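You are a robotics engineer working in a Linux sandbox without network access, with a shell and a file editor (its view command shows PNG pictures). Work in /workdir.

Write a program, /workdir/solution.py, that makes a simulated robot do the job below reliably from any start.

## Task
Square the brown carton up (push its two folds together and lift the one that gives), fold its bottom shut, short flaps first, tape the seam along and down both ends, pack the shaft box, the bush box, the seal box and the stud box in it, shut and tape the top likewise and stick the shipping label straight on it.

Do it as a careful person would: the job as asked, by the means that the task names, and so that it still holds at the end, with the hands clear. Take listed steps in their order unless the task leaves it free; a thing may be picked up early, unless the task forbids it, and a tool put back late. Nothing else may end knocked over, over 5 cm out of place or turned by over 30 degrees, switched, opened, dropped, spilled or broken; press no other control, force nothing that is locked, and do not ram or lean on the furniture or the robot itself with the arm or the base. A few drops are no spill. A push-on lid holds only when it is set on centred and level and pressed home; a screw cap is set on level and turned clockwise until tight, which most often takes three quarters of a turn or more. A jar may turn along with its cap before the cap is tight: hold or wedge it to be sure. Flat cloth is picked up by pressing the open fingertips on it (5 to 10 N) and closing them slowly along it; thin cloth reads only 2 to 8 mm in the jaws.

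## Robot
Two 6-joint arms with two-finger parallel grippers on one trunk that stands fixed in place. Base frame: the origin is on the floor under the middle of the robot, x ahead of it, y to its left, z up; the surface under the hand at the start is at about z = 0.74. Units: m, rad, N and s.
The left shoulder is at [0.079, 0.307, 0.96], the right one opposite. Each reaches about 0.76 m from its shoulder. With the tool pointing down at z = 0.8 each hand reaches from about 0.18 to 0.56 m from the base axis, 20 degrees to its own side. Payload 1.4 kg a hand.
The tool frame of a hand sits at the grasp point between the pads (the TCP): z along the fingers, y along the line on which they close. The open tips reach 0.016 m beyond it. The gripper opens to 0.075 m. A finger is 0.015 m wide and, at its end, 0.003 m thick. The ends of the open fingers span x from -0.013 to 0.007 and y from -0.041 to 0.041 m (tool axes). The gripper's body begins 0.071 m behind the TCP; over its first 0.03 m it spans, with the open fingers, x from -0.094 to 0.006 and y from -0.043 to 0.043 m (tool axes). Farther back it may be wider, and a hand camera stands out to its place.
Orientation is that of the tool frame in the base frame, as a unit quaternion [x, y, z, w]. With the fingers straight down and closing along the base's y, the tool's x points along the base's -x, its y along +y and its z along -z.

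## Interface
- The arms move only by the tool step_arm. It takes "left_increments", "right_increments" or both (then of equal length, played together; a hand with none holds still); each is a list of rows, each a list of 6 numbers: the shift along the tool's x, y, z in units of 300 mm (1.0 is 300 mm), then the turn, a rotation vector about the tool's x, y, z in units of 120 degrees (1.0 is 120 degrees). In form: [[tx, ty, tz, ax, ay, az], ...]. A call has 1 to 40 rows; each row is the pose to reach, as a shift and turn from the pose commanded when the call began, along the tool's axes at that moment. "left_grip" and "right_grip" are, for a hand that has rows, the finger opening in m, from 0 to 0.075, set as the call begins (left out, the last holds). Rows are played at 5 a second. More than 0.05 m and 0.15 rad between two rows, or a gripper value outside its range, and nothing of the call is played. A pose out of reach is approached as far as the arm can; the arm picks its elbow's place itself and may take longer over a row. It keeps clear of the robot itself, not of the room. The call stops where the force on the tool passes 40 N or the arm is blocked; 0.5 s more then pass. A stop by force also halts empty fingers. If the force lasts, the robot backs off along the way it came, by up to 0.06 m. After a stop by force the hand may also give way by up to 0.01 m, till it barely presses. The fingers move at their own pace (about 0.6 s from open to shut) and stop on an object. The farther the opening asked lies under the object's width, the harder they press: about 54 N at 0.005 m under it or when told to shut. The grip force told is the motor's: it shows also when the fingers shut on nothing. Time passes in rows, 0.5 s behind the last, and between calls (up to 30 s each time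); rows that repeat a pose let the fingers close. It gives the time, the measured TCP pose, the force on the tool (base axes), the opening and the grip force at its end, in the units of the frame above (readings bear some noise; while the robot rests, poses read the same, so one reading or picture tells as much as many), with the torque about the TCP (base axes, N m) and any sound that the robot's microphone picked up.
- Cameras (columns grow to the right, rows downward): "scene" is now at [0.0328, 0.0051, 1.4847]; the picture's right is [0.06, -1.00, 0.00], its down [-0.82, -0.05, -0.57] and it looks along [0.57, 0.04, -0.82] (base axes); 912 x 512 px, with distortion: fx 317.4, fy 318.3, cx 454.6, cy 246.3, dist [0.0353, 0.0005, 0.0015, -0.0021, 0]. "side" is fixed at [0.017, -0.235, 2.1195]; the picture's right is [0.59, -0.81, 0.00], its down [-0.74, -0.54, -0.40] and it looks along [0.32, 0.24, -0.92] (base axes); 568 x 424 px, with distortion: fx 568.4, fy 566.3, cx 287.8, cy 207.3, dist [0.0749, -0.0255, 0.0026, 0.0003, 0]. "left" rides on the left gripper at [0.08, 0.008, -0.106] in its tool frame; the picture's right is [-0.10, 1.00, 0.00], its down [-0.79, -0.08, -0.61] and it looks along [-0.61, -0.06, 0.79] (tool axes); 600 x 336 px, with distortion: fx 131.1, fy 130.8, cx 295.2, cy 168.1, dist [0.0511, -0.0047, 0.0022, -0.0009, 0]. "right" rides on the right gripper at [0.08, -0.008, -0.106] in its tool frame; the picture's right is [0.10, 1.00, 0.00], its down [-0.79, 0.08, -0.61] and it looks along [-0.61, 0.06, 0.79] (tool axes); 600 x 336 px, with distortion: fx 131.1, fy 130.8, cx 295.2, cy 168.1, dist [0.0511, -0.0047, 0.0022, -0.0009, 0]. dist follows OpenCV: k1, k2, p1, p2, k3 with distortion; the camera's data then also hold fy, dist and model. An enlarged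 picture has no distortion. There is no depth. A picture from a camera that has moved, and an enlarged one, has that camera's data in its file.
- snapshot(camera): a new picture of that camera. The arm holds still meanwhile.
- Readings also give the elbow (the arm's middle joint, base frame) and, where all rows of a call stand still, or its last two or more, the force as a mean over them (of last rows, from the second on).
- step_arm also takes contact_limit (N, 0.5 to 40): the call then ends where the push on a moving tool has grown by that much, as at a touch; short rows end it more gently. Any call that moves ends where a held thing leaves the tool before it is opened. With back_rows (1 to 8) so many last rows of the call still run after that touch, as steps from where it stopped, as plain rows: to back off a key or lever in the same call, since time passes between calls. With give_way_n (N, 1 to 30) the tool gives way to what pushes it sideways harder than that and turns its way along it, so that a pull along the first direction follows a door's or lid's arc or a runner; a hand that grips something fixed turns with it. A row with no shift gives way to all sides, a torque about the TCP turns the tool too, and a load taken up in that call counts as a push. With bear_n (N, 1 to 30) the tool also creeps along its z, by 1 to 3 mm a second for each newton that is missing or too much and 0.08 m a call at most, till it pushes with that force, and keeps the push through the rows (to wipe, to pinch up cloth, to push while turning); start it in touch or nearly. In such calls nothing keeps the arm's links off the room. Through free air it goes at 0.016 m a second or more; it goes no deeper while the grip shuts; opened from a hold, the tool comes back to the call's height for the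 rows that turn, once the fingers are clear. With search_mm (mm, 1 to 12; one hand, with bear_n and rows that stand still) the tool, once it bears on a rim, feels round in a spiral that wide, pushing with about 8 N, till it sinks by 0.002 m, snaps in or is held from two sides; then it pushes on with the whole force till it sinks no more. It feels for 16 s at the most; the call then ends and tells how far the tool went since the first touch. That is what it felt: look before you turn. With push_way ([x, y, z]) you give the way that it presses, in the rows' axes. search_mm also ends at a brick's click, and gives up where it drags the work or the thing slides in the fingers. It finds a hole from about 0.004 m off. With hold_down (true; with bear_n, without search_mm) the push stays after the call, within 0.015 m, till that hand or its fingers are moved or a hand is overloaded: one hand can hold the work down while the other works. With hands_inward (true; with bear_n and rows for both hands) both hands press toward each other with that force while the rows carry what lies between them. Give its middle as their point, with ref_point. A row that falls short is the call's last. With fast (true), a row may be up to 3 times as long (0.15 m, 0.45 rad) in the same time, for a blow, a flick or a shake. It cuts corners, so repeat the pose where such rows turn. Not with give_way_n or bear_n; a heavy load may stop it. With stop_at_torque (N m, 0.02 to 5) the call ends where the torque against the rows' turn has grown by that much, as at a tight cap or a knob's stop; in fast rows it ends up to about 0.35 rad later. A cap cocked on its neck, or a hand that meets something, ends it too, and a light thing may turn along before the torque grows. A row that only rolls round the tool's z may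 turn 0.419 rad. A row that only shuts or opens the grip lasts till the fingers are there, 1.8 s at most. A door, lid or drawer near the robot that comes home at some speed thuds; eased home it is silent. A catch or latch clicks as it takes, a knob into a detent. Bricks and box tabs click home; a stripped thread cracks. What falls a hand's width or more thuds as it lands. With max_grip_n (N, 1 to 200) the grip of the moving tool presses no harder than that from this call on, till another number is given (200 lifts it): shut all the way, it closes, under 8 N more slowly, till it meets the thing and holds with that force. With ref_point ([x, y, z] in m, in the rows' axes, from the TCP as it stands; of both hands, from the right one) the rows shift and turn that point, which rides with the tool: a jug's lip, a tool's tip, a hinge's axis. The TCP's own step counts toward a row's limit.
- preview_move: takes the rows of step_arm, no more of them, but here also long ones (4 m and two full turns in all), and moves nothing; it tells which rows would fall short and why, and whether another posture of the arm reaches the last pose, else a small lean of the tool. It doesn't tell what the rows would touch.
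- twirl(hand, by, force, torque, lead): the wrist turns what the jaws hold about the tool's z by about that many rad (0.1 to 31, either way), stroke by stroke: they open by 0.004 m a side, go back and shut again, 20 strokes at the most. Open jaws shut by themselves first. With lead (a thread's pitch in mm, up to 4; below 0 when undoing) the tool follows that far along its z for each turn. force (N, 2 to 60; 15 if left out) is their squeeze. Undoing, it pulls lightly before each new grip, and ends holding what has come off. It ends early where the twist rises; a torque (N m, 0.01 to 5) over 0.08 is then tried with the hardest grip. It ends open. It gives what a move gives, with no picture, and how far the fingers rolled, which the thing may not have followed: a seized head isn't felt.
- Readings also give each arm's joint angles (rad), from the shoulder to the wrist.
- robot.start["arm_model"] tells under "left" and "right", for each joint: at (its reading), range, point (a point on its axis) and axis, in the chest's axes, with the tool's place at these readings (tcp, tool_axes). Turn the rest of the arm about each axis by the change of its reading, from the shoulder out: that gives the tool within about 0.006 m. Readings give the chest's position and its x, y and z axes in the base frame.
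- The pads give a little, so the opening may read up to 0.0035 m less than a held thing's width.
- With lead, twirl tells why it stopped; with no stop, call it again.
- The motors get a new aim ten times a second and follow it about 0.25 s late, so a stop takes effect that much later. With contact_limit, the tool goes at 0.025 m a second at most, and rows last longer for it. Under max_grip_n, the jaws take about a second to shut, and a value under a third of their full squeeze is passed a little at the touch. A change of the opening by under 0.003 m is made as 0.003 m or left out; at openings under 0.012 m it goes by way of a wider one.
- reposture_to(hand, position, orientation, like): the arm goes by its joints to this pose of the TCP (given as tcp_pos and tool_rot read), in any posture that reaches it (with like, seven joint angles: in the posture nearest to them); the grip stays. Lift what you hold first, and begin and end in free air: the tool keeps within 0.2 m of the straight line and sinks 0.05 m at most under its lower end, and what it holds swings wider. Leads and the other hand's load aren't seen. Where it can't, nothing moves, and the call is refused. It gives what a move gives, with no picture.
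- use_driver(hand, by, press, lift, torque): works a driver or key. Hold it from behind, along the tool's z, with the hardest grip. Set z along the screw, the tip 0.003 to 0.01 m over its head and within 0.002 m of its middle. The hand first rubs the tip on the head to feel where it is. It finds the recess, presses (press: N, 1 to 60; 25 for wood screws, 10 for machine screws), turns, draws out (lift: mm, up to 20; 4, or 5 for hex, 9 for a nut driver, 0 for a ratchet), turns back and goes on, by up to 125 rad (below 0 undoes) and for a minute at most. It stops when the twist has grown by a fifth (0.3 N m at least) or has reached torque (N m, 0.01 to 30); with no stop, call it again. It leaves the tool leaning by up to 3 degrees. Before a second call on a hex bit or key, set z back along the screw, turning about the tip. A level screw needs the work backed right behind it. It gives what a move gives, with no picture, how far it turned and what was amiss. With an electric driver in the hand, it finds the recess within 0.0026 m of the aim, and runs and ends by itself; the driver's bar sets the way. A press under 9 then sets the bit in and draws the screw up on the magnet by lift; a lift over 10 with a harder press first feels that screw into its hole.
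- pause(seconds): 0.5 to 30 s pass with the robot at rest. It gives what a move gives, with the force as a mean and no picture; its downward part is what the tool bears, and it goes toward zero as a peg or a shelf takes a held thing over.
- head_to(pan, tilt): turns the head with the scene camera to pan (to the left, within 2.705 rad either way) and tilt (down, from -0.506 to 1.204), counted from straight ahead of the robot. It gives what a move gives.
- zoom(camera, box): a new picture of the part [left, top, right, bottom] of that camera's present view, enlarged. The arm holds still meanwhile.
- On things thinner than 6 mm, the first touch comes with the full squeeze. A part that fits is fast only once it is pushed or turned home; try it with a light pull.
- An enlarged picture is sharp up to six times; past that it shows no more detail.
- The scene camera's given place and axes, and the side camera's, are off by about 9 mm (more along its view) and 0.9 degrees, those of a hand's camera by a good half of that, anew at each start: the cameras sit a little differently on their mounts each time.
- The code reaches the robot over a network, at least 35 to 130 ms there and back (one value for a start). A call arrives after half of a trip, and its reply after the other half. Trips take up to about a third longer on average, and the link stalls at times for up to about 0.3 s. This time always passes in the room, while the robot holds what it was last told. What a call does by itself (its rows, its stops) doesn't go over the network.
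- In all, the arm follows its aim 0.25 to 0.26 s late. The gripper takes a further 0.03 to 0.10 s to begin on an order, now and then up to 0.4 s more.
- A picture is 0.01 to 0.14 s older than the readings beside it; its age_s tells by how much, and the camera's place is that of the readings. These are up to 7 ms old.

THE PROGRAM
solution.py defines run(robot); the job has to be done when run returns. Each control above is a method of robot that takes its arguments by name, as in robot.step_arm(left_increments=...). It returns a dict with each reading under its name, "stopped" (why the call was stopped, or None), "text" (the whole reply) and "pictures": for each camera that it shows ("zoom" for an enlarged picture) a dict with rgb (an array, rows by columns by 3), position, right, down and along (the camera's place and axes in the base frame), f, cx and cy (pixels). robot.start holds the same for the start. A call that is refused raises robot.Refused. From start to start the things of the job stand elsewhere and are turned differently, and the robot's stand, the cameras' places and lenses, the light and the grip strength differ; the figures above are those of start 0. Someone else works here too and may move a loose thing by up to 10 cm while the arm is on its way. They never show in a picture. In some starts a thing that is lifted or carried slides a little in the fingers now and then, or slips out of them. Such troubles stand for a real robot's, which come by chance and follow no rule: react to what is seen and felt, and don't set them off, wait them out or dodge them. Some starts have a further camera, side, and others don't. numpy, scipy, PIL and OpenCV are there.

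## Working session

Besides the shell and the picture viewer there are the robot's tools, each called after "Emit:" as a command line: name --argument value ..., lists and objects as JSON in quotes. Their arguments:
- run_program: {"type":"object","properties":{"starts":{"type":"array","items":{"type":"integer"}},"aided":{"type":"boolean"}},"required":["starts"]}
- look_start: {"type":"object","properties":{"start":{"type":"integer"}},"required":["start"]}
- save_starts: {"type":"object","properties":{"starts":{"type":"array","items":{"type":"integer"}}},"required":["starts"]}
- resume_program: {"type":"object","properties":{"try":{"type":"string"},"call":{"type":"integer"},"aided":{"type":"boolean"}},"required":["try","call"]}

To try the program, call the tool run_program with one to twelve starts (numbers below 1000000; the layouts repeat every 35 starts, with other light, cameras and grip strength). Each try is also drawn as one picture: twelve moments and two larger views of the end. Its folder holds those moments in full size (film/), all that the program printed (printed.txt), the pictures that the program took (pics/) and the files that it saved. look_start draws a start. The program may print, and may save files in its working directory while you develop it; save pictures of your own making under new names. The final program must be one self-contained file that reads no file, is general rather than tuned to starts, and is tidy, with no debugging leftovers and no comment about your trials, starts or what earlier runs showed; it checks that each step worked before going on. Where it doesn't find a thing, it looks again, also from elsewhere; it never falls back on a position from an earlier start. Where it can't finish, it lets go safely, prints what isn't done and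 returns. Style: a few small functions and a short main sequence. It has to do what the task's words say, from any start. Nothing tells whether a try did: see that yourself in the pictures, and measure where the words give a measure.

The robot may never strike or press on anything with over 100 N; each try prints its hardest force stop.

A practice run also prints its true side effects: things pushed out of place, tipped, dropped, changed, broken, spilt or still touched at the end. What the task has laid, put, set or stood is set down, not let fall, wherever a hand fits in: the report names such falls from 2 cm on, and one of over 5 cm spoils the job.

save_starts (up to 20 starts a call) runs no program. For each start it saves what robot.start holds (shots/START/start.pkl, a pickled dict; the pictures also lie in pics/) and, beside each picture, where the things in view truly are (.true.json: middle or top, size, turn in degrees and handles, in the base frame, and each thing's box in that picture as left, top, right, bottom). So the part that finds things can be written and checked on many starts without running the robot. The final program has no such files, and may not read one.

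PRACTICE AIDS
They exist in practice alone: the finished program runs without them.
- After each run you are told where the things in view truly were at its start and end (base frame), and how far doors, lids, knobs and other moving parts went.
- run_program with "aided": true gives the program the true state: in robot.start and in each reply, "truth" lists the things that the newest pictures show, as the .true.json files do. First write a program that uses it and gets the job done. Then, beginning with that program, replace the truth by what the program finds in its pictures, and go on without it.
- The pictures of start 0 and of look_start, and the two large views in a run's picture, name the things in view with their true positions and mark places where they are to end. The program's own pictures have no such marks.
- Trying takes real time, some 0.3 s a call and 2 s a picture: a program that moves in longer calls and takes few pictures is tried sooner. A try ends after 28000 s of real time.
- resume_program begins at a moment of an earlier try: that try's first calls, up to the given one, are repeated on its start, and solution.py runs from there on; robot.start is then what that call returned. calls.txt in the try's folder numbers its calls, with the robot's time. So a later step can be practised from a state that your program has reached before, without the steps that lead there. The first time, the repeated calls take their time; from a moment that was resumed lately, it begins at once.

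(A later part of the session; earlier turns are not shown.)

```bash
cd /workdir && cat src/e_job.py | sed -n 900,1338p
```

```text
    place = rig.places[end + ' taping']
    if not near(rig.places['carton'], place, 0.06, 20):
        if rig.shape == end + ' shut':
            slide_shut(rig, rig.shape, place, lambda C, tries: near(C, place, 0.03, 10))
        else:
            fold_long_flaps(rig, end)
    lay_tape(rig, end)
    park_gun(rig)
    if not is_taped(rig, end):
        raise Trouble('the tape did not stay on all the way')


def drag_shut(rig, C, goal):
    """Slides the taped carton, which has just been seen, toward the goal."""
    height, back = (2 * WIDTH + 0.003, 0.03) if rig.shape == 'tipped' else (CREASE[rig.shape.split()[0]] + 0.003, -0.06)
    points = {hand: [[x, y * SIGN[hand], height] for x, y in ((0, 0.1), (back, 0.095), (back, 0.06), (back, 0.03))] for hand in HANDS}
    drag(rig, C, goal, points, 7 + 2 * (rig.shape == 'top shut'))


def slide_shut(rig, shape, goal, serves):
    """Slides the taped carton toward the goal until its place serves."""
    for tries in range(5):
        C = find_carton(rig, shape)
        if serves(C, tries):
            return C
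        drag_shut(rig, C, goal)
    raise Trouble('the carton could not be slid into place')


def stand_upright(rig):
    """Brings the carton, taped at the bottom, to the station and turns it by two quarters; each time it is seen how it has come to lie."""
    def serves(C, tries):
        return turn_plan(rig, 2, C, station)[0] > 0.001 - 0.003 * tries or near(C, station, 0.012, 4)

    station = rig.places['station']
    for _ in range(7):
        shape = how_it_lies(rig)
        if shape == 'top open':
            return find_carton(rig, shape)
        if shape == 'bottom shut':
            turn_over(rig, 2, slide_shut(rig, shape, station, serves), 'tipped')
        elif can_turn(rig, 3, find_carton(rig, shape), -0.015):
            turn_over(rig, 3, rig.places['carton'], 'top open')
        else:
            drag_shut(rig, rig.places['carton'], station)
    raise Trouble('the carton could not be stood upright')


# ---------------------------------------------------------------- the boxes

def box_grasp(name, azimuth, lean, along=0.0):
    return pose([along, 0, max(0.021, BOXES[name][2] - 0.016)], aim(azimuth, lean))


def work_space(rig):
    """The blocks that the carton will sweep and the balls of the left hand, as far as they come near the table."""
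    F, S, A, B, T = (rig.places[name] for name in ('carton', 'squaring', 'station', 'bench', 'bottom taping'))
    blocks = [flat_room(between(F, S, s)) for s in (0, 0.5, 1)]
    blocks += [block(between(C, T, s), [-0.115, -0.15, 0], [0.115, 0.15, 0.2]) for s in (0, 0.5, 1) for C in (A, B)]
    blocks += [block(S, [-0.145, 0, 0], [0.145, 0.19, 0.2]), block(A, [-0.16, -0.15, 0], [0.16, 0.15, 0.2]),
               block(B, [0, -0.3, 0], [0.45, 0.17, 0.2])]
    poses = [at_fold(S, 'left', LEFT_FOLD + out * Y, lean) for out in (0, 0.03) for lean in (45, 62)]
    for number, start in ((1, S), (2, A), (3, A)):
        roll = turn_plan(rig, number, start, A, tuple(BOXES))[1].get('left', -60)
        poses += [clamp(C, 'left', p, a + roll, out) for C, p, a in quarter_turn(number, start, A) for out in (0, 0.03)]
    balls = arm_balls('left', np.array([joints('left', T) for T in poses]), hand_balls(0.04)).reshape(-1, 4) + [0, 0, 0, 0.018]
    return blocks, balls[balls[:, 2] - balls[:, 3] < TABLE + 0.05]


def stands_clear(name, place, space):
    return clearance(balls_of(name, place)[None], *space)[0]


def box_grasps(rig, name, place, leans=(0, 15, -15, 30, 45), along=0.0, least=0.003):
    """Those of the grasps with these leans that the arm can make at this place of the box, the best first."""
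    grasps = [pose(R=turn(Z, flip)) @ box_grasp(name, 0, lean, along) for lean in leans for flip in (0, 180)]
    opening = min(0.075, BOXES[name][1] + 0.03)
    rated = [(rig.rate('left', [moved(place @ G, up * Z) for up in (0.005, 0.065)], (name,), opening), G) for G in grasps]
    return [G for spare, G in sorted(rated, key=lambda pair: -min(pair[0], 0.008)) if spare > least]


def packing_grasps(rig, name, place, least=0.003):
    return box_grasps(rig, name, place, PACKING[name][2:3], PACKING[name][3], least)


def is_free(rig, name, place, room):
    balls = balls_of(name, moved(place, 0.005 * Z))
    return on_table(rig, balls) > min(0.02, on_table(rig, balls_of(name, rig.places[name]))) and clearance(balls[None], rig.obstacles((name, 'table')))[0] > room


def carry_box(rig, name, space):
    """Takes a box to the nearest free place outside the space, if possible lying so that it can be packed from there."""
    B = rig.places[name]
    grasps = box_grasps(rig, name, B)
    places = spots(np.arange(0.2, 0.66, 0.025), np.arange(0.25, 0.74, 0.025), (0, -30, 30, -60, -90)) if grasps else []
    places = sorted((T for T in places if stands_clear(name, T, space) > 0.004), key=lambda T: gap(T, B)[0])
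    for ready in (True, False):
        for place in places:
            if is_free(rig, name, place, 0.022) and (not ready or packing_grasps(rig, name, place, 0.007)):
                for G in grasps:
                    P = place @ pose(R=turn(Z, 180 * (G[0, 0] > 0)))
                    if rig.rate('left', [moved(P @ G, up * Z) for up in (0.005, 0.065)], (name,), 0.075) > 0.004:
                        if pick(rig, 'left', name, G, BOXES[name][1], 15):
                            set_down(rig, 'left', P)
                        return True
    return False


def slide_box(rig, name, place, T):
    """Slides a box to the place with the fingertips, whose pose is T, on its top."""
    end = place @ np.linalg.inv(rig.places[name]) @ T
    slide(rig, {'left': [between(T, end, share) for share in (0, 0.2, 0.45, 0.7, 1)]}, 6, 5)


def pull_box(rig, name, space):
    """Slides a box that the jaws cannot take to where they can, or else out of the space."""
    B = rig.places[name]
    away = unit((B[:3, 3] - shoulder('left')) * [1, 1, 0])
    azimuth = np.degrees(np.arctan2(away[1], away[0]))
    edge = (0.013 - np.array(BOXES[name]) / 2) * np.clip(2 * away @ B[:3, :3], -1, 1)
    touches = [tip(put(B, share * edge + BOXES[name][2] * Z) + 0.005 * away * (roll == 0), aim(azimuth + skew, lean, roll=roll))
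               for share in (0, 0.5, 1) for roll in (0, 90, -90) for skew in (0, -25, 25) for lean in (15, 25, 31, 37, 0, -12)]
    T = best(touches, lambda T: min(0.008, rig.rate('left', [moved(T, up * Z) for up in (0.005, 0.025)], (name,))), -1)
    places = [moved(B, -distance * turn(Z, way) @ away) for distance in (0.04, 0.07, 0.1, 0.14, 0.18) for way in (0, -25, 25, -50, 50, -75, 75, -100, 100, -140, 140, 180)]
    places = [P for P in places if rig.rate('left', moved(T, 0.01 * Z), (name,)) > -0.004 and all(is_free(rig, name, between(B, P, s), 0.012 * s - 0.004) for s in (0.3, 0.6, 1))
              and rig.rate('left', moved(P @ np.linalg.inv(B) @ T, 0.01 * Z), (name,)) > 0.004]
    for serves in (lambda P: stands_clear(name, P, space) > 0.01 and packing_grasps(rig, name, P, 0.008),
                   lambda P: box_grasps(rig, name, P, least=0.008) and not box_grasps(rig, name, B),
                   lambda P: stands_clear(name, P, space) > 0.015 > stands_clear(name, B, space)):
        place = next(filter(serves, places), None)
        if place is not None:
            slide_box(rig, name, place, T)
            return True
    return False


def shift_box(rig, name, space):
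    """Moves a box out of the space and within reach, or else a neighbour that hinders this; False if nothing can be moved."""
    if carry_box(rig, name, space) or pull_box(rig, name, space):
        return True
    for side in (0.1, 0.19):
        zone = [block(flat(*rig.places[name][:2, 3], 0), [-0.19, -0.1, 0], [0.1, side, 0.1])]
        neighbours = [other for other in BOXES if other != name and other in rig.blocks and stands_clear(other, rig.places[other], (zone, None)) < 0]
        if any(way(rig, other, (space[0] + zone, space[1])) for way in (carry_box, pull_box) for other in neighbours):
            return True
    return False


def clear_boxes(rig, zone, space):
    """Moves the boxes that stand in the zone to outside the space, but for those that cannot be moved yet."""
    for _ in range(10):
        names = [name for name in BOXES if stands_clear(name, find(rig, name), zone) < -0.004]
        names.sort(key=lambda name: (not box_grasps(rig, name, rig.places[name]), -BOXES[name][2]))
        if not any(persist(rig, lambda: shift_box(rig, name, space)) for name in names):
            return log('left in the way', [(name, stands_clear(name, rig.places[name], zone)) for name in names])
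    raise Trouble('the boxes could not be moved out of the way')


def place_flat(rig):
    """Slides the flat carton to where it can be squared, and moves the boxes out of the way."""
    goal = rig.places['squaring'] @ pose(-RUN_UP)
    least = min(0.004, rate_squaring(rig, rig.places['squaring'], rig.places['station']) - 0.001)
    for tries in range(5):
        C, space = find_tube(rig)[0], work_space(rig)
        if gap(C, goal)[0] < 0.025 + 0.005 * tries and rate_squaring(rig, C @ pose(RUN_UP), rig.places['station']) > least - 0.003 * tries ** 2:
            clear_boxes(rig, space, space)
            return find_tube(rig)[0]
        clear_boxes(rig, (space[0][:3], None), space)
        drag(rig, C, goal, {'left': [[0, 0.04, 0.01]], 'right': [[0, -0.2, 0.01], [0, -0.15, 0.01]]}, 6)
        rig.retire('right')
    raise Trouble('the flat carton could not be slid into place')


# For each box: its place across and along the carton, the hand's lean, where along the box it grips and how it is turned.
PACKING = {'shaft box': (0.036, -0.064, 32, -0.004, -90), 'bush box': (-0.036, -0.074, 32, -0.012, -90),
           'seal box': (0.033, 0.03, -8, 0.012, -81), 'stud box': (-0.036, 0.024, -5, 0.02, -90)}


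def take_box(rig, name):
    for _ in range(6):
        grasps = packing_grasps(rig, name, find(rig, name))
        if grasps and pick(rig, 'left', name, grasps[0], BOXES[name][1], 15):
            return
        if not grasps and not shift_box(rig, name, ([block(rig.places['carton'], [-0.11, -0.3, 0], [0.11, 0.16, 0.2])], None)):
            break
    raise Trouble(f'the {name} could not be taken')


def inside(C, name, x, y, z, side, pitch=0):
    """The left hand that holds a box at this place in the carton, tilted across and along it."""
    lean, along, yaw = PACKING[name][2:]
    return C @ pose([x, y, z], turn(Y, -side) @ turn(X, -pitch) @ turn(Z, yaw)) @ box_grasp(name, 0, lean, along)


def lower_box(rig, C, name):
    """Lowers the box into the carton, tilted as far as the arm's reach asks for, and leaves it there.

    If the hand comes down on the far wall or on the box beside it, it goes down once more, a little nearer to the robot."""
    across, along, lean = PACKING[name][:3]
    above, below, pitch = (along + 0.01, along, 0) if lean > 0 else (along, along + 0.01, 20)
    over = 0.087 - box_grasp(name, 0, 0)[2, 3]

    def tilted(x, y, z, pitch=0):
        return best([inside(C, name, x, y, z, side, pitch) for side in (0, 8, 15, 22)], lambda T: min(0.2, margin('left', T)), -0.1)

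    way = [tilted(x * across, above, z, share * pitch) for x, z, share in ((0, 0.215, 1), (0, 0.14, 0.75), (0.35, over + 0.024, 0.6))]
    rig.travel('left', way[0], step=0.03)
    try:
        rig.track({'left': way}, cap=5)
        for x in (across, across - 0.007):
            rig.track({'left': [tilted(x, above, z, 0.6 * pitch) for z in (over, 0.036)]}, cap=5, tries=2)
            low = tilted(x, below, 0.016, 0.1 * pitch)
            rig.track({'left': low}, cap=4)
            rig.move({'left': moved(rig.told['left'], -0.011 * Z)}, 0.006)
            log('lowered', name, x, rig.at('left')[2, 3] - low[2, 3] + 0.009)
            if rig.at('left')[2, 3] < low[2, 3] + 0.009:
                break
        release(rig, 'left', C @ flat(across, along, -90, 0.007), 0.012)
    except Slipped as slip:
        print(slip)
    height = rig.at('left')[2, 3]
    rig.insist({'left': [T for T in (tilted(across, along, 0.05, 0.6 * pitch), way[2], way[1]) if T[2, 3] > height] + way[:1]}, 0.025)


def pack(rig, name):
    """Puts a box into the carton; if it is then not seen in there, it is looked for on the table."""
    rig.retire('right')
    for _ in range(3):
        find_carton(rig, 'top open')
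        C = on_bench(rig)
        persist(rig, lambda: (take_box(rig, name), lower_box(rig, C, name)))
        rig.blocks.pop(name, None)
        if is_packed(rig, C, name):
            return
    raise Trouble(f'the {name} is not in the carton')


# ---------------------------------------------------------------- the label

def label_grasp(pitch, skew, roll, along=-0.044, up=0.0, opening=0.0):
    """The jaws, one above the other, with the lower fingertip at this place in the label's frame."""
    return tip([along, 0, up] + opening / 2 * turn(Y, pitch) @ Z, turn(Y, pitch) @ turn(Z, skew) @ aim(0, 90, roll=roll))


def label_gap(pitch):
    """How far the lower fingertip goes below the label's free end, and the opening that keeps the upper one above it."""
    below = 0.015 * np.tan(np.radians(pitch)) + 0.014
    return below, min(0.075, (below + 0.014) / np.cos(np.radians(pitch)))


def before_label(pitch, skew, roll, along, up=0.0):
    below, opening = label_gap(pitch)
    return label_grasp(pitch, skew, roll, along, up - below, opening)


def label_ways(rig):
    """The pitches, skews and rolls at which the right hand can take the label, the flattest first."""
    def reaches(way):
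        poses = [F @ before_label(*way, *at) for at in ((-0.078, 0), (-0.04, 0), (-0.06, 0.07))]
        return rig.rate('right', poses, ('feeder', 'carton'), label_gap(way[0])[1]) > 0.005 and rig.allows('right', F @ before_label(*way, -0.08))

    F = rig.places['label']
    ways = (next(filter(reaches, ((pitch, skew, roll) for pitch in range(10, 61, 5))), None) for skew in range(-45, 46, 15) for roll in (90, -90))
    return sorted(filter(None, ways), key=awkwardness)


def awkwardness(way):
    return max(way[0], 20) + 0.2 * abs(way[1])


def sticking_aim(rig, C, P, T, least):
    """How the left hand can press on the label at its place P while the right one holds it with the pose T; None if it cannot."""
    holding = [T, moved(T, -0.05 * P[:3, 0])]
    above = clearance(arm_balls('right', joints('right', T), hand_balls(0)), [block(C, *SHAPES['top shut'][0])])[0] > -0.002
    if above and rig.rate('right', holding + [moved(T, 0.07 * Z)], ('carton',), 0.01) > least:
        for R in (aim(azimuth, lean) for azimuth in (-40, -70, -10) for lean in (25, 45)):
            presses = [tip(put(P, [x, 0, 0.02]), R) for x in (0.045, 0.01, -0.045)]
            if rig.rate('left', presses, ('carton',)) > least and apart(presses[:2], holding) > 0.01 + least:
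                return R
    return None


def label_plan(rig, C, ways, least):
    """The first of the ways that serves for this place of the carton, the label's place, the pitch for laying it and the left hand's aim."""
    for way in ways if standing_room(rig, C, 0.1) > least else ():
        for slope in (30, 40):
            for P in (C @ flat(side * 0.045, 0, yaw, CREASE['top'] + 0.0035) for side in (-1, 1) for yaw in (90, -90)):
                R = sticking_aim(rig, C, P, P @ label_grasp(slope, *way[1:], up=0.008), least)
                if R is not None:
                    return way, P, slope, R
    return None


def place_for_label(rig):
    """Slides the finished carton to where the label can be put on, and gives the plan for that."""
    def cost(C, least):
        plan = label_plan(rig, C, ways, least)
        return awkwardness(plan[0]) if plan else 200

    ways = label_ways(rig)
    for least in (0.012, 0.009, 0.005, 0):
        ease, goal = highest(FINISHING, lambda C: -cost(C, least))
        if ease > -200:
            break
    C = slide_shut(rig, 'top shut', goal, lambda C, tries: cost(C, least - 0.004 - 0.003 * tries) < min(199, 8 + 6 * tries - ease))
    return next(filter(None, (label_plan(rig, C, ways, spare) for spare in (0.008, 0.005, 0.002, -0.004, -0.017))))


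def take_label(rig, *way):
    """Feels for the feeder's wall with the lower fingertip, shuts the jaws on the label clear of the feeder's lip and peels it off."""
    F, (below, opening) = find_label(rig), label_gap(way[0])
    rig.travel('right', F @ before_label(*way, -0.078, below + 0.025), opening)
    rig.track({'right': [F @ before_label(*way, *at) for at in ((-0.078, below), (-0.078, 0), (-0.078, 0), (-0.052, 0))]}, cap=3, step=0.008)
    rig.move({'right': moved(rig.told['right'], 0.032 * F[:3, 0])}, 0.005)
    wall = put(np.linalg.inv(F), put(rig.at('right') @ np.linalg.inv(before_label(*way, 0)), 0 * X))[0]
    log('wall', wall)
    for share in (1, 0.65, 0.3):
        rig.track({'right': F @ label_grasp(*way, wall - 0.0175, -below * share, opening * share)}, cap=3, tries=2, step=0.006, grip={'right': opening * share})
    rig.move({'right': moved(rig.told['right'], (F @ (label_grasp(*way, up=0.002) - label_grasp(*way, up=-0.3 * below, opening=0.3 * opening)))[:3, 3])},
             0.004, grip={'right': 0}, wait=5, max_grip_n=30)
    for _ in range(2):
        if rig.opening('right') > 0.003:
            log('LIP', rig.opening('right'))
            rig.move({'right': moved(rig.told['right'], -0.005 * F[:3, 0])}, 0.004, grip={'right': 0.018}, wait=1)
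            rig.grip('right', 0, 30)
    rig.insist({'right': moved(rig.told['right'], 0.1 * Z)}, 0.012)


def hold_label(rig, P, way):
    """Lays the label on its place P, drawing back so that it cannot buckle, until the camera sees it lie straight; gives where it lies."""
    stages, aimed = ((0.01, 0.1), (-0.015, 0.065), (-0.032, 0.035), (-0.044, 0.014)), P
    rig.load['right'] = np.array([[0, 0, 0.04, 0.035]])
    rig.travel('right', P @ label_grasp(*way, *stages[0]), step=0.025)
    rig.load['right'] = NOTHING
    for tries in range(4):
        rig.track({'right': [aimed @ label_grasp(*way, *at) for at in stages]}, cap=3, step=0.012)
        lies = find_laid_label(rig, P)
        if lies is not None:
            if near(lies, P, 0.008 + 0.005 * tries, 2.5 + tries):
                return lies
            aimed = P @ between(np.eye(4), np.linalg.inv(lies) @ P, 0.8) @ np.linalg.inv(P) @ aimed
        rig.move({'right': [moved(rig.told['right'], (along + 0.044) * P[:3, 0] + (up - 0.014) * Z) for along, up in stages[::-1]]}, 0.015)
    raise Trouble('the label could not be laid straight')


def press_label(rig, P, R, places):
    """Presses the label on with the left fingertip, spot by spot; the fingertip stays on the last."""
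    rows = []
    for x in places:
        T = tip(put(P, [x, 0, 0]), R)
        rows += [moved(T, 0.015 * Z), T, pushing('left', T, -6 * Z), pushing('left', T, -6.1 * Z), T, moved(T, 0.015 * Z)]
    rig.move({'left': rows[:-2]}, 0.012)


def stick_label(rig):
    """The right hand lays the label on the carton and lets go once the left one has pressed its far half on."""
    rig.retire()
    (pitch, skew, roll), P, slope, R = place_for_label(rig)
    log('label plan', pitch, skew, roll, P[:3, 3], yaw_of(P), slope)
    rig.retire()
    if label_waits(rig):
        take_label(rig, pitch, skew, roll)
    lies = hold_label(rig, P, (slope, skew, roll))
    rig.travel('left', tip(put(P, [0.045, 0, 0.03]), R), 0)
    press_label(rig, lies, R, (0.045, 0.025, 0.008))
    rig.grip('right', 0.012)
    rig.move({'right': moved(rig.told['right'], 0.004 * Z - 0.04 * P[:3, 0])}, 0.008)
    rig.shift(left=0.05 * Z, right=0.05 * Z - 0.01 * P[:3, 0])
    rig.places.update(label=P, pressing=pose(R=R))


def check_label(rig):
    """Where the label lies, which must be straight on the carton."""
    rig.retire()
    lies = find_laid_label(rig, rig.places['label'])
    if lies is None or not near(lies, rig.places['label'], 0.03, 8):
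        raise Trouble('the label does not sit straight on the carton')
    return lies


def smooth_label(rig):
    lies, R = check_label(rig), rig.places['pressing'][:3, :3]
    rig.travel('left', tip(put(lies, [0.006, 0, 0.03]), R), 0)
    press_label(rig, lies, R, (0.006, -0.012, -0.03, -0.047))
    rig.shift(left=0.05 * Z)
    check_label(rig)


STEPS = (
    ('looking over the table', survey),
    ('readying the tape gun', ready_gun),
    ('clearing the table', lambda rig: (choose_places(rig), place_flat(rig))),
    ('squaring the carton', square_up),
    ('turning it bottom up', turn_bottom_up),
    ('folding the short bottom flaps', lambda rig: fold_short_flaps(rig, 'bottom')),
    ('folding the long bottom flaps', lambda rig: fold_long_flaps(rig, 'bottom')),
    ('taping the bottom', lambda rig: tape(rig, 'bottom')),
    ('standing it upright', stand_upright),
    *((f'packing the {name}', lambda rig, name=name: pack(rig, name)) for name in BOXES),
    ('folding the short top flaps', lambda rig: fold_short_flaps(rig, 'top')),
    ('folding the long top flaps', lambda rig: fold_long_flaps(rig, 'top')),
    ('taping the top', lambda rig: tape(rig, 'top')),
    ('putting the tape gun back', return_gun),
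    ('sticking the label on', stick_label),
    ('pressing the label down', smooth_label),
)


def let_go(rig):
    """Sets down what a hand still holds where it was taken from, and takes the hands aside."""
    try:
        for hand, name in list(rig.holds.items()):
            set_down(rig, hand, rig.places[name])
        rig.withdraw()
    except (Trouble, rig.robot.Refused) as trouble:
        print(f'The hands could not be taken clear: {trouble}.')


def attempt(rig, step):
    """Does a step; after trouble the hands are taken aside and it is begun anew, twice at the most."""
    for _ in range(2):
        try:
            return step(rig)
        except Trouble as trouble:
            print(f'Once more: {trouble}.')
            log('RETRY', rig.n, trouble, shot(rig, f'retry{rig.n}'))
            let_go(rig)
    return step(rig)


def run(robot):
    rig = Rig(robot)
    for number, (_, step) in enumerate(STEPS):
        try:
            attempt(rig, step)
        except (Trouble, robot.Refused) as trouble:
            print(f'Gave up: {trouble}. Not done: ' + ', '.join(name for name, _ in STEPS[number:]) + '.')
            return let_go(rig)
    print('The carton is packed, taped and labelled.')
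```

```bash
cd /workdir && cat src/b_rig.py src/c_things.py
```

```text
# ---------------------------------------------------------------- moving

NOTHING = np.zeros((0, 4))
ASIDE = {hand: pose([0.2, 0.63 * SIGN[hand], 1.0], aim(55 * SIGN[hand], 8)) for hand in HANDS}


def increments(steps):
    return np.c_[steps[:, :3, 3] / 0.3, Rotation.from_matrix(steps[:, :3, :3]).as_rotvec() / np.radians(120)].tolist()


class Rig:
    """The robot, with what it was last told and what is known of the room."""

    def __init__(self, robot):
        self.robot, self.now = robot, dict(robot.start)
        self.told = {hand: self.at(hand) for hand in HANDS}
        self.lead = {hand: np.zeros(6) for hand in HANDS}
        self.load = {hand: NOTHING for hand in HANDS}
        self.blocks, self.places, self.holds, self.grasps, self.missed, self.heard = {}, {}, {}, {}, {}, ''
        self.mount, self.grey, self.head, self.adrift, self.shape, self.astray = np.eye(4), np.zeros(3), None, set(HANDS), None, 0.0

    def call(self, name, **arguments):
        reply = getattr(self.robot, name)(**arguments)
        self.now.update(reply)
        self.heard += str(reply.get('heard') or '')
        return reply

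    def at(self, hand):
        return pose(self.now[hand + '_tcp_pos'], Rotation.from_quat(self.now[hand + '_tool_rot']).as_matrix())

    def opening(self, hand):
        return self.now[hand + '_opening']

    def force(self, hand, point=None):
        """The hand's push, reckoned from how far it lags behind its command."""
        return force_of(hand, self.at(hand), joints(hand, self.told[hand]) - joints(hand, self.at(hand)), point)

    def play(self, rows, grip=None, **options):
        """Runs the hands through their rows of poses; False if they were stopped."""
        count = max(map(len, rows.values()))
        for first in range(0, count, 40):
            arguments = dict(options)
            for hand, poses in rows.items():
                poses = (poses + poses[-1:] * count)[first:min(count, first + 40)]
                arguments[hand + '_increments'] = increments(np.linalg.inv(self.told[hand]) @ np.array(poses))
                if first == 0 and hand in (grip or {}):
                    arguments[hand + '_grip'] = float(grip[hand])
                self.told[hand] = poses[-1]
            reply = self.call('step_arm', **arguments)
            stopped = reply['stopped'] or any('out of reach' in key for key in reply)
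            if stopped:
                self.told.update({hand: self.at(hand) for hand in rows})
                self.adrift = set(HANDS)
            self.check_holds()
            if stopped:
                row = re.search(r'row (\d+)', reply['stopped'] or '')
                done = first + int(row[1]) - 1 if row else count - 1
                self.rest = reply['stopped'] and {hand: (poses + poses[-1:] * count)[done:count] for hand, poses in rows.items()}
                return False
        return True

    def check_holds(self):
        for hand in self.holds:
            if self.opening(hand) < 0.012:
                self.load[hand] = NOTHING
                raise Slipped(self.holds.pop(hand))

    def insist(self, goals, step, grip=None):
        """A move that goes on where a stop has cut it short, as card that slips along the fingers does."""
        return self.move(goals, step, grip) or any(self.rest and self.move(self.rest, 1.5 * step) for _ in range(3))

    def move(self, goals, step=0.025, grip=None, wait=0, **options):
        """Straight moves through the poses that goals gives for each hand, the hands in step."""
        goals = {hand: [self.told[hand]] + [within(hand, T) for T in np.reshape(poses, (-1, 4, 4))] for hand, poses in goals.items()}
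        rows = {hand: [] for hand in goals}
        for legs in zip(*(zip(poses, poses[1:]) for poses in goals.values())):
            count = int(max(max(d / step, a / min(0.12, 6 * step)) for d, a in (gap(*leg) for leg in legs))) + 1
            for hand, leg in zip(goals, legs):
                rows[hand] += [between(*leg, (i + 1) / count) for i in range(count)]
        return self.play({hand: poses + poses[-1:] * wait for hand, poses in rows.items()}, grip, **options)

    def shift(self, step=0.02, **shifts):
        """Moves hands from where they truly are, which ends any push."""
        self.slacken(*shifts)
        self.move({hand: [self.at(hand), moved(self.at(hand), shift)] for hand, shift in shifts.items()}, step)

    def grip(self, hand, opening, force=200):
        self.play({hand: [self.told[hand]] * (3 if force == 200 else 7)}, {hand: opening}, max_grip_n=force)
        return self.opening(hand)

    def level(self, hand, T):
        """The pose T at the height of what the hand bears on."""
        return moved(T, np.clip(tip_of(self.at(hand))[2] - tip_of(T)[2], -0.02, 0.02) * Z)

    def track(self, goals, cap=8, tries=1, step=0.02, grip=None, push=None):
        """Goes through the poses with the commands leading by the push and by the arms' lag, up to cap newtons more."""
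        for poses in zip(*(np.reshape(poses, (-1, 4, 4)) for poses in goals.values())):
            aims = {hand: within(hand, T) for hand, T in zip(goals, poses)}
            for _ in range(tries):
                self.move({hand: leading(hand, T, self.lead[hand] + lead_for(hand, T, (push or {}).get(hand, 0 * Z))) for hand, T in aims.items()}, step, grip)
                for hand, T in aims.items():
                    lead = self.lead[hand] + joints(hand, T) - joints(hand, self.at(hand))
                    self.lead[hand] = lead * min(1, cap / (np.linalg.norm(force_of(hand, T, lead)) + 1e-9))
                if max(gap(self.at(hand), T)[0] for hand, T in aims.items()) < 0.003:
                    break

    def riding(self, hand, opening=None):
        return np.vstack([hand_balls(self.opening(hand) if opening is None else opening), self.load[hand]])

    def obstacles(self, ignore=()):
        return BODY + [b for name, blocks in self.blocks.items() if name not in ignore for b in blocks]

    def rate(self, hand, poses, ignore=(), opening=0.0, load=NOTHING):
        """Least room to spare over these poses, in m; a tenth of a radian in a joint counts as 0.01, an overlap threefold."""
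        q = np.array([joints(hand, T) for T in np.reshape(poses, (-1, 4, 4))])
        spare = 0.1 * min((q - LOW).min(), (HIGH - q).min())
        if spare < -0.012:
            return spare
        room = clearance(arm_balls(hand, q, np.vstack([hand_balls(opening), load])), self.obstacles(ignore)).min()
        return min(spare, room, 3 * room)

    def anchor(self, hand):
        """Tells the hand where it is, since its command is not known exactly after a stop."""
        T = self.at(hand)
        try:
            self.call('reposture_to', hand=hand, position=T[:3, 3].tolist(), orientation=Rotation.from_matrix(T[:3, :3]).as_quat().tolist(),
                      like=list(self.now[hand + '_joint angles']))
        except self.robot.Refused as refusal:
            log('refused', refusal)
            return
        self.told[hand] = T
        self.adrift.discard(hand)

    def slacken(self, *hands):
        """Forgets the lag that these hands have met with."""
        self.lead.update({hand: np.zeros(6) for hand in hands})

    def allows(self, hand, T):
        """Whether the robot itself lets the hand come to this pose from ahead and above."""
        steps = np.linalg.inv(self.told[hand]) @ np.array([moved(T, [0.1, 0, 0.1]), moved(T, [0.04, 0, 0.04]), T])
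        return "robot's body" not in self.robot.preview_move(**{hand + '_increments': increments(steps)})['text']

    def travel(self, hand, goal, opening=None, step=0.04):
        """Goes round everything to the goal."""
        if gap(within(hand, goal), goal)[1] > 0.35:
            raise Trouble('a place is out of reach')
        goal, other = within(hand, goal), HANDS[hand == 'left']
        others = arm_balls(other, joints(other, self.at(other)), self.riding(other))[0]
        riding = np.vstack([self.riding(hand), self.riding(hand, opening)])
        self.slacken(hand)
        for extra in (0, 0.02, 0.04):
            if hand in self.adrift:
                self.anchor(hand)
            blocks = self.obstacles() + [(T, half + extra) for T, half in BODY]
            q, rows = joints(hand, self.told[hand]), []
            for via in route(q, joints(hand, goal), lambda q: clearance(arm_balls(hand, q, riding), blocks, others + [0, 0, 0, extra])):
                probe = chain(hand, np.linspace(q, via, 21))[1]
                count = int(20 * max(max(d / step, a / 0.13) for d, a in map(gap, probe, probe[1:]))) + 1
                rows += list(chain(hand, np.linspace(q, via, count + 1)[1:])[1]) + [probe[-1]]
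                q = via
            if self.play({hand: rows}, None if opening is None else {hand: opening}) or gap(self.at(hand), goal)[0] < 0.015:
                return
        raise Trouble('an arm was stopped on its way')

    def retire(self, *hands):
        """Takes the hands out of the camera's way, in whichever order they get by each other; False if they were there already."""
        away = [hand for hand in hands or HANDS if gap(self.at(hand), ASIDE[hand])[0] > 0.03]
        try:
            for hand in away:
                self.travel(hand, ASIDE[hand])
        except Trouble:
            for hand in away[::-1]:
                self.travel(hand, ASIDE[hand])
        return bool(away)

    def withdraw(self):
        """Lifts both hands off whatever they touch and takes them aside."""
        for hand in HANDS:
            if self.at(hand)[2, 3] < 0.98:
                self.shift(**{hand: 0.05 * Z})
        self.retire()


def highest(options, score):
    """The highest score among the options, and the first option that has it."""
    return max(((score(option), option) for option in options), key=lambda pair: pair[0], default=(-1, None))


def best(options, score, least=0.002):
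    """The option with the highest score, which must be this high at least."""
    top, choice = highest(options, score)
    if top < least:
        raise Trouble('there is no room for the arms')
    return choice


def apart(left, right):
    """Least distance between the arms while the left hand is at any of its poses and the right one at any of its own."""
    balls = [arm_balls(hand, np.array([joints(hand, T) for T in poses]), hand_balls(0.02)) for hand, poses in zip(HANDS, (left, right))]
    return clearance(balls[0], [], balls[1].reshape(-1, 4)).min()


# ---------------------------------------------------------------- the things

# The carton's frame lies on the table under the middle of its walls, x across it and y along its seam.
LENGTH, WIDTH, DEPTH, FLAP = 0.122, 0.087, 0.0505, 0.086   # half sizes of the walls, and a flap's length
CREASE = {'bottom': FLAP + 2 * DEPTH, 'top': 2 * DEPTH + 0.002}   # height of the long creases with that end up
BOXES = {'shaft box': (0.096, 0.052, 0.05), 'bush box': (0.072, 0.046, 0.034),
         'seal box': (0.056, 0.05, 0.026), 'stud box': (0.084, 0.032, 0.028)}
SHAPES = {name: [([-a / 2, -b / 2, 0], [a / 2, b / 2, c])] for name, (a, b, c) in BOXES.items()}
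SHAPES.update({
    'gun': [([-0.154, -0.03, 0.01], [-0.02, -0.004, 0.048]), ([-0.02, -0.05, 0], [0.096, 0.063, 0.058]),
            ([0.09, -0.064, 0], [0.154, -0.015, 0.058])],
    'feeder': [([-0.087, -0.069, 0], [0.069, 0.069, 0.083])],
    'tipped': [([-0.137, -0.125, 0], [0.137, 0.125, 0.178])]})
for end, height in CREASE.items():
    walls = ([-0.09, -0.125, 0], [0.09, 0.125, height + 0.003])
    SHAPES[end + ' shut'] = [walls]
    SHAPES[end + ' ajar'] = [(walls[0], [0.09, 0.125, height + 0.06])]
    SHAPES[end + ' open'] = SHAPES[end + ' folded'] = [([-0.09, -0.125, 0], [0.09, 0.125, height + FLAP])]

# The gun's frame lies under its middle as it rests on its side, x from the handle toward the roller.
ROLLER, HANDLE = np.array([0.141, -0.05, 0.029]), np.array([-0.05, -0.0168, 0.025])
GUN_BALLS = np.vstack([rod([-0.14, -0.0168, 0.029], [-0.03, -0.0168, 0.029], 0.018, 6),
                       rod([0.141, -0.05, 0.013], [0.141, -0.05, 0.045], 0.0125, 3),
                       rod([0.08, -0.03, 0.013], [0.125, -0.04, 0.013], 0.012, 3)]
                      + [rod([0.04 + 0.033 * np.cos(a), 0.0075 + 0.033 * np.sin(a), 0.024],
                             [0.04 + 0.033 * np.cos(a), 0.0075 + 0.033 * np.sin(a), 0.035], 0.024, 2)
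                         for a in np.arange(8) * np.pi / 4])


def balls_of(name, T=np.eye(4)):
    """Balls that fill the gun or a box, whose frame is T."""
    if name == 'gun':
        balls = GUN_BALLS
    else:
        a, b, c = BOXES[name]
        balls = np.vstack([rod([0.012 - a / 2, y, z], [a / 2 - 0.012, y, z], 0.013, 4)
                           for y in (0.012 - b / 2, b / 2 - 0.012) for z in (0.013, c - 0.012)])
    return np.c_[put(T, balls[:, :3]), balls[:, 3]]


def note(rig, name, T, shape=None):
    """Keeps where a thing is, for the arms to go round it."""
    rig.places[name] = T
    rig.blocks[name] = [block(T, *corners) for corners in SHAPES[shape or name]]
    rig.shape = shape or rig.shape
    return T


def note_tube(rig, C, shear):
    """Keeps where the carton lies on its long wall, opened by this angle."""
    reach = 2 * WIDTH * turn(X, -shear) @ -Y
    rig.places['carton'] = C
    rig.blocks['carton'] = [block(C, [-0.137, min(0, reach[1]) - LENGTH, 0], [0.137, max(0, reach[1]) + LENGTH, max(0.014, reach[2] + 0.005)])]
    return C, shear
```

```bash
cd /workdir && sed -n 393,465p runs/088_start162/o.txt | cut -c1-230; echo; cat dev/tr.sh; dev/tr.sh 088 162 662 700 200
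```

```text
== 12 packing the stud box: call 610 t 936 cpu 118 real 3567
   match [ 0.47  -0.011  5.465  1.638  2.257  1.474 -0.462  3.848] 0.79 0.75 top open @611
   match [ 0.469 -0.01   4.997  2.214  3.824  0.903  0.372  4.151] 0.77 1.0 top open @613
carton top open (0.470 -0.012 6) 0.792 88 off [-1.8  1.5  0.  -0.8] {'near': 5, 'left': 1, 'far': -2, 'right': 0} [4, 1, 0, 4] skew 2.2
   match [ 0.435 -0.005  3.792  1.033  1.697  2.261 -0.739  4.334] 0.72 0.99 top open @628
carton top open (0.435 -0.004 4) 0.792 88 off [ 0.1 -0.9  0.  -0.1] {'near': 5, 'left': 1, 'far': -1, 'right': 0} [2, 2, -1, 4] skew 1.0
astray -0.007444088942243271
   match [ 0.263  0.348 90.   ] 0.76 0.62 stud box @629
   match [ 0.263  0.347 88.5  ] 0.79 1.0 stud box @631
stud box (0.264 0.348 -89) 0 off [-0.6 -0.8  0.  -2.5]
   match [ 0.263  0.363 86.5  ] 0.92 0.98 stud box @633
has_moved stud box False 1
lowered stud box -0.036 0.023814802698548958
lowered stud box -0.043 0.02451480269854899
  in shaf [ 38. -45.  32.] 80 0 bush [-40. -55.  24.] -89 0 seal [41. 83. 20.] -90 0 stud [-40.  64.  21.] -89 0
is_packed stud box True True carton moved [-1.1  0.4  0.   0.1]
== 13 folding the short top flaps: call 662 t 1005 cpu 124 real 3831
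   match [ 0.434 -0.003  2.182  2.176  0.647  0.518 -1.017  3.634] 0.76 0.76 top open @663
carton top open (0.434 -0.004 4) 0.792 88 off [ 0.2  1.3  0.  -1.7] {'near': 3, 'left': -1, 'far': -1, 'right': 0} [1, 1, -1, 4] skew 2.2
 bend -5 0
 bend 9 6
 bend 23 15
 bend 28 16
 bend 33 16
 bend 36 19
 bend 38 19
 bend 38 20
 bend 39 20
 bend 39 20
  STOP 682 stopped in row 6 (left hand): the force on the tool passed its limit at 42 N (the readings are from  []
  STOP 683 stopped in row 4 (left hand): the force on the tool passed its limit at 40 N (the readings are from  []
   match [ 0.449 -0.026  2.699  0.731  1.645  3.345  0.112  4.458] 0.72 0.97 top folded @685
held (0.449 -0.025 4) off [-1.  -1.5  0.  -0.9]
   match [ 0.453 -0.026  4.986  1.643 -9.456  3.683  1.03  30.14 ] 0.83 1.0 top folded @709
carton top folded (0.453 -0.024 6) 0.792 88 off [ 0.3 -1.9  0.  -0.8] {'near': 28, 'left': -9, 'far': -1, 'right': 1} [-9, 4, 1, 30] skew 1.6
   match [ 0.435 -0.006  3.157  0.98  -8.585  2.611 -2.037 29.733] 0.85 0.99 top folded @723
carton top folded (0.436 -0.005 4) 0.792 88 off [-1.1 -0.9  0.  -0.7] {'near': 28, 'left': -9, 'far': -1, 'right': 1} [-9, 3, -2, 30] skew 1.0
astray -0.008899309118364368
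 bend -5 0
 bend 9 7
 bend 22 14
 bend 28 15
 bend 33 16
 bend 37 18
 bend 38 19
 bend 39 20
 bend 39 20
 bend 39 20
  STOP 742 stopped in row 7 (left hand): the force on the tool passed its limit at 44 N (the readings are from  []
   match [ 0.455 -0.014  5.386  1.107 -1.057  3.526  1.343 29.717] 0.85 0.97 top folded @744
held (0.455 -0.012 6) off [-0.  -1.6  0.  -1. ]
   match [  0.449  -0.092  13.308  -2.246 -11.081   7.352   0.729  29.14 ] 0.8 1.0 top folded @768
carton top folded (0.446 -0.085 14) 0.792 88 off [ 2.6 -6.9  0.  -0.7] {'near': 28, 'left': -1, 'far': -1, 'right': 1} [-11, 7, 1, 29] skew -2.2
   match [ 0.434  0.002  2.928  1.336  0.039  3.017 -3.566 29.94 ] 0.84 0.99 top folded @782
carton top folded (0.436 0.002 4) 0.792 88 off [-1.5 -0.3  0.  -0.9] {'near': 28, 'left': -1, 'far': -1, 'right': 1} [0, 3, -4, 30] skew 1.3
astray -0.010051439785273536
 bend -5 0
 bend 9 6
 bend 23 14
 bend 29 16
 bend 33 16
 bend 37 18
 bend 38 20
 bend 39 20
 bend 39 20
 bend 39 20
  STOP 801 stopped in row 6 (left hand): the force on the tool passed its limit at 42 N (the readings are from  []
  STOP 802 stopped in row 4 (left hand): the force on the tool passed its limit at 40 N (the readings are from  []
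   match [ 0.456 -0.02   5.958  0.779 -1.088  3.358  0.864 28.669] 0.85 0.97 top folded @804
held (0.456 -0.018 7) off [ 0.2 -1.7  0.  -0.6]
   match [ 0.455 -0.049 15.548  1.222 -1.264  2.856  0.702 29.164] 0.87 1.0 top folded @828
carton top folded (0.453 -0.050 17) 0.792 88 off [ 1.6  0.5  0.  -1.1] {'near': 28, 'left': -1, 'far': -1, 'right': 1} [-1, 3, 1, 29] skew 1.2
RETRY 828 the short flaps would not stay in None

#!/bin/bash
# tr.sh RUN START FROM TO
awk -v a=$3 -v b=$4 '$1>=a && $1<=b' /workdir/runs/$1_start$2/t.txt | sed -E 's/<_run_code//; s/<_run_module_as_main//; s/bend_long_flaps/BL/; s/fold_long_flaps/FL/; s/fold_short_flaps/FS/; s/square_up/SQ/; s/, /,/g; s/insist<//; s/ +$//' | cut -c1-${5:-170}
664 1012 travel<bend_short_flaps<FS C[435,-4,792]/4/0 bbf=90 btf=3 bw=92 fbf=90 lbf=90 L[4,168,161]F[0,1,1]o0
665 1018 travel<bend_short_flaps<FS C[434,-4,792]/4/0 btf=3 bw=92 lbf=90 rbf=90 R[20,-168,167]F[0,1,-1]o0
666 1018 track<bend_short_flaps<FS C[434,-4,792]/4/0 btf=3 bw=92 lbf=90 rbf=90 L[5,144,165]F[0,0,0]o0 R[21,-144,163]F[0,0,1]o0
668 1019 track<bend<bend_short_flaps C[434,-4,792]/4/0 btf=3 bw=92 lbf=90 rbf=90 L[3,132,167]F[0,0,0]o0 R[22,-129,168]F[0,0,0]o0
669 1020 track<bend<bend_short_flaps C[434,-4,792]/4/0 btf=3 bw=92 lbf=90 ltf=2 rbf=90 rtf=2 L[4,118,165]F[0,-1,0]o0 R[26,-124,165]F[0,3,0]o0
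670 1021 track<bend<bend_short_flaps C[434,-4,792]/4/0 btf=3 bw=92 lbf=90 ltf=2 rbf=90 rtf=2 L[4,116,157]F[0,-6,-1]o0 R[25,-123,155]F[0,8,-1]o0
671 1022 track<bend<bend_short_flaps C[436,-1,792]/5/0 btf=3 bw=92 lbf=90 ltf=2 rbf=90 rtf=2 L[6,113,150]F[-1,-11,-1]o0 R[23,-121,155]F[0,14,-2]o0 shaf[477,-43,772]/-95/0 bush[401,-59,764]/-84/0 seal[
673 1024 track<bend<bend_short_flaps C[436,-1,792]/5/0 btf=3 bw=92 lbf=90 ltf=2 rbf=90 rtf=2 L[2,111,150]F[0,-17,-3]o0 R[25,-119,152]F[0,18,-3]o0
674 1024 track<bend<bend_short_flaps C[436,-1,792]/5/0 btf=3 bw=92 lbf=90 ltf=2 rbf=90 rtf=2 L[2,111,149]F[1,-19,-5]o0 R[26,-119,151]F[0,19,-4]o0
675 1025 track<bend<bend_short_flaps C[436,-1,792]/5/0 btf=3 bw=92 lbf=90 ltf=2 rbf=90 rtf=2 L[2,111,149]F[1,-19,-7]o0 R[25,-119,150]F[1,19,-5]o0
676 1026 track<bend<bend_short_flaps C[436,-1,792]/5/0 btf=3 bw=92 lbf=90 ltf=2 rbf=90 rtf=2 L[2,111,148]F[2,-19,-8]o0 R[26,-119,150]F[1,19,-6]o0
678 1027 track<bend<bend_short_flaps C[436,-1,792]/5/0 btf=3 bw=92 lbf=90 ltf=2 rbf=90 rtf=2 L[2,111,148]F[2,-19,-8]o0 R[26,-120,150]F[1,19,-6]o0
679 1028 track<bend<bend_short_flaps C[436,-1,792]/5/0 btf=3 bw=92 lbf=90 ltf=2 rbf=90 rtf=2 L[2,111,148]F[2,-19,-9]o0 R[26,-120,150]F[1,19,-6]o0
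680 1058 bend_short_flaps<FS<attempt C[435,-1,792]/5/0 btf=3 bw=92 lbf=90 ltf=2 rbf=90 rtf=2 L[3,111,148]F[2,-19,-9]o0 R[26,-120,150]F[1,19,-6]o0
681 1060 leave<bend_short_flaps C[435,0,792]/5/0 btf=3 bw=92 lbf=90 rbf=90 L[3,140,139]F[-3,-1,12]o0   stopped in row 6 (left hand): the force on the tool passed its limit a
683 1061 leave<bend_short_flaps C[445,-17,792]/4/0 btf=3 bw=92 lbf=90 rbf=90 rtf=2 L[1,144,137]F[-4,2,15]o0 shaf[485,-58,772]/-95/0 bush[409,-74,764]/-85/0 seal[479,69,760]/-86/0 stud[400,44,761]/96/0
684 1064 leave<bend_short_flaps C[449,-25,792]/4/0 btf=3 bw=92 lbf=90 rbf=90 rtf=2 L[-7,154,175]F[-2,6,7]o0 shaf[490,-67,772]/-96/0 bush[413,-82,764]/-85/0 seal[484,60,760]/-87/0 stud[405,36,761]/95/0
687 1072 travel<take_flap<trap_short_flap C[449,-25,792]/3/0 btf=3 bw=92 lbf=90 rbf=90 rtf=2 L[-81,46,206]F[0,0,0]o70
688 1072 track<take_flap<trap_short_flap C[449,-25,792]/3/0 btf=3 bw=92 lbf=90 rbf=90 rtf=2 L[-80,46,195]F[0,-1,-1]o70
689 1074 track<take_flap<trap_short_flap C[449,-25,792]/3/0 btf=3 bw=92 lbf=90 rbf=90 rtf=2 L[-80,43,177]F[0,-3,-4]o70
690 1075 grip<take_flap<trap_short_flap C[447,-23,792]/5/0 btf=10 bw=92 lbf=90 rbf=90 L[-80,44,174]F[1,-3,-3]o3 shaf[488,-65,772]/-94/0 bush[411,-81,764]/-83/0 seal[482,61,760]/-85/0
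691 1076 track<trap_short_flap<bend_short_flaps C[448,-23,795]/5/2 btf=16 bw=92 lbf=90 rbf=90 L[-70,45,172]F[0,-3,-4]o3 shaf[490,-65,773]/-95/2 bush[412,-80,768]/-83/2 seal[483,62,762]/-85/2 stud[405,
693 1078 track<trap_short_flap<bend_short_flaps C[453,-24,799]/5/5 btf=22 bw=92 lbf=90 ltf=-7 rbf=90 L[-57,45,174]F[-1,-4,-6]o3 shaf[494,-65,776]/-94/5 bush[417,-82,775]/-82/5 seal[485,61,764]/-84/5 s
694 1079 track<trap_short_flap<bend_short_flaps C[461,-24,808]/5/11 btf=23 bw=92 lbf=90 ltf=-8 rbf=90 L[-44,45,183]F[-3,-6,-10]o3 shaf[499,-65,780]/-93/11 bush[422,-82,787]/-82/11 seal[488,61,768]/-84
695 1081 track<trap_short_flap<bend_short_flaps C[454,-24,793]/6/1 bbf=90 btf=50 bw=92 lbf=90 ltf=-20 L[-45,47,140]F[-1,0,-1]o3 shaf[496,-65,772]/-94/1 bush[420,-82,765]/-82/1 seal[488,61,761]/-84/1 s
696 1082 track<trap_short_flap<bend_short_flaps C[456,-23,794]/5/1 bbf=90 btf=51 bw=92 lbf=90 ltf=-20 L[-44,46,141]F[-2,0,0]o3 stud[411,36,763]/96/1
698 1092 trap_short_flap<bend_short_flaps<FS C[456,-23,794]/5/1 bbf=90 btf=51 bw=92 lbf=90 ltf=-20 L[-44,46,141]F[-2,0,0]o3 R[19,-130,152]F[2,25,-9]o0
699 1096 leave<trap_short_flap C[457,-23,794]/6/1 bbf=90 btf=51 bw=92 fbf=90 lbf=90 ltf=-20 R[-3,-209,195]F[5,19,-11]o0 bush[420,-82,767]/-82/1
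700 1097 track<trap_short_flap<bend_short_flaps C[452,-26,793]/7/1 bbf=90 btf=48 bw=92 lbf=90 ltf=-18 L[-47,46,147]F[-1,2,1]o3 bush[419,-85,765]/-81/0 seal[484,60,762]/-83/1 stud[407,32,763]/98/1
```

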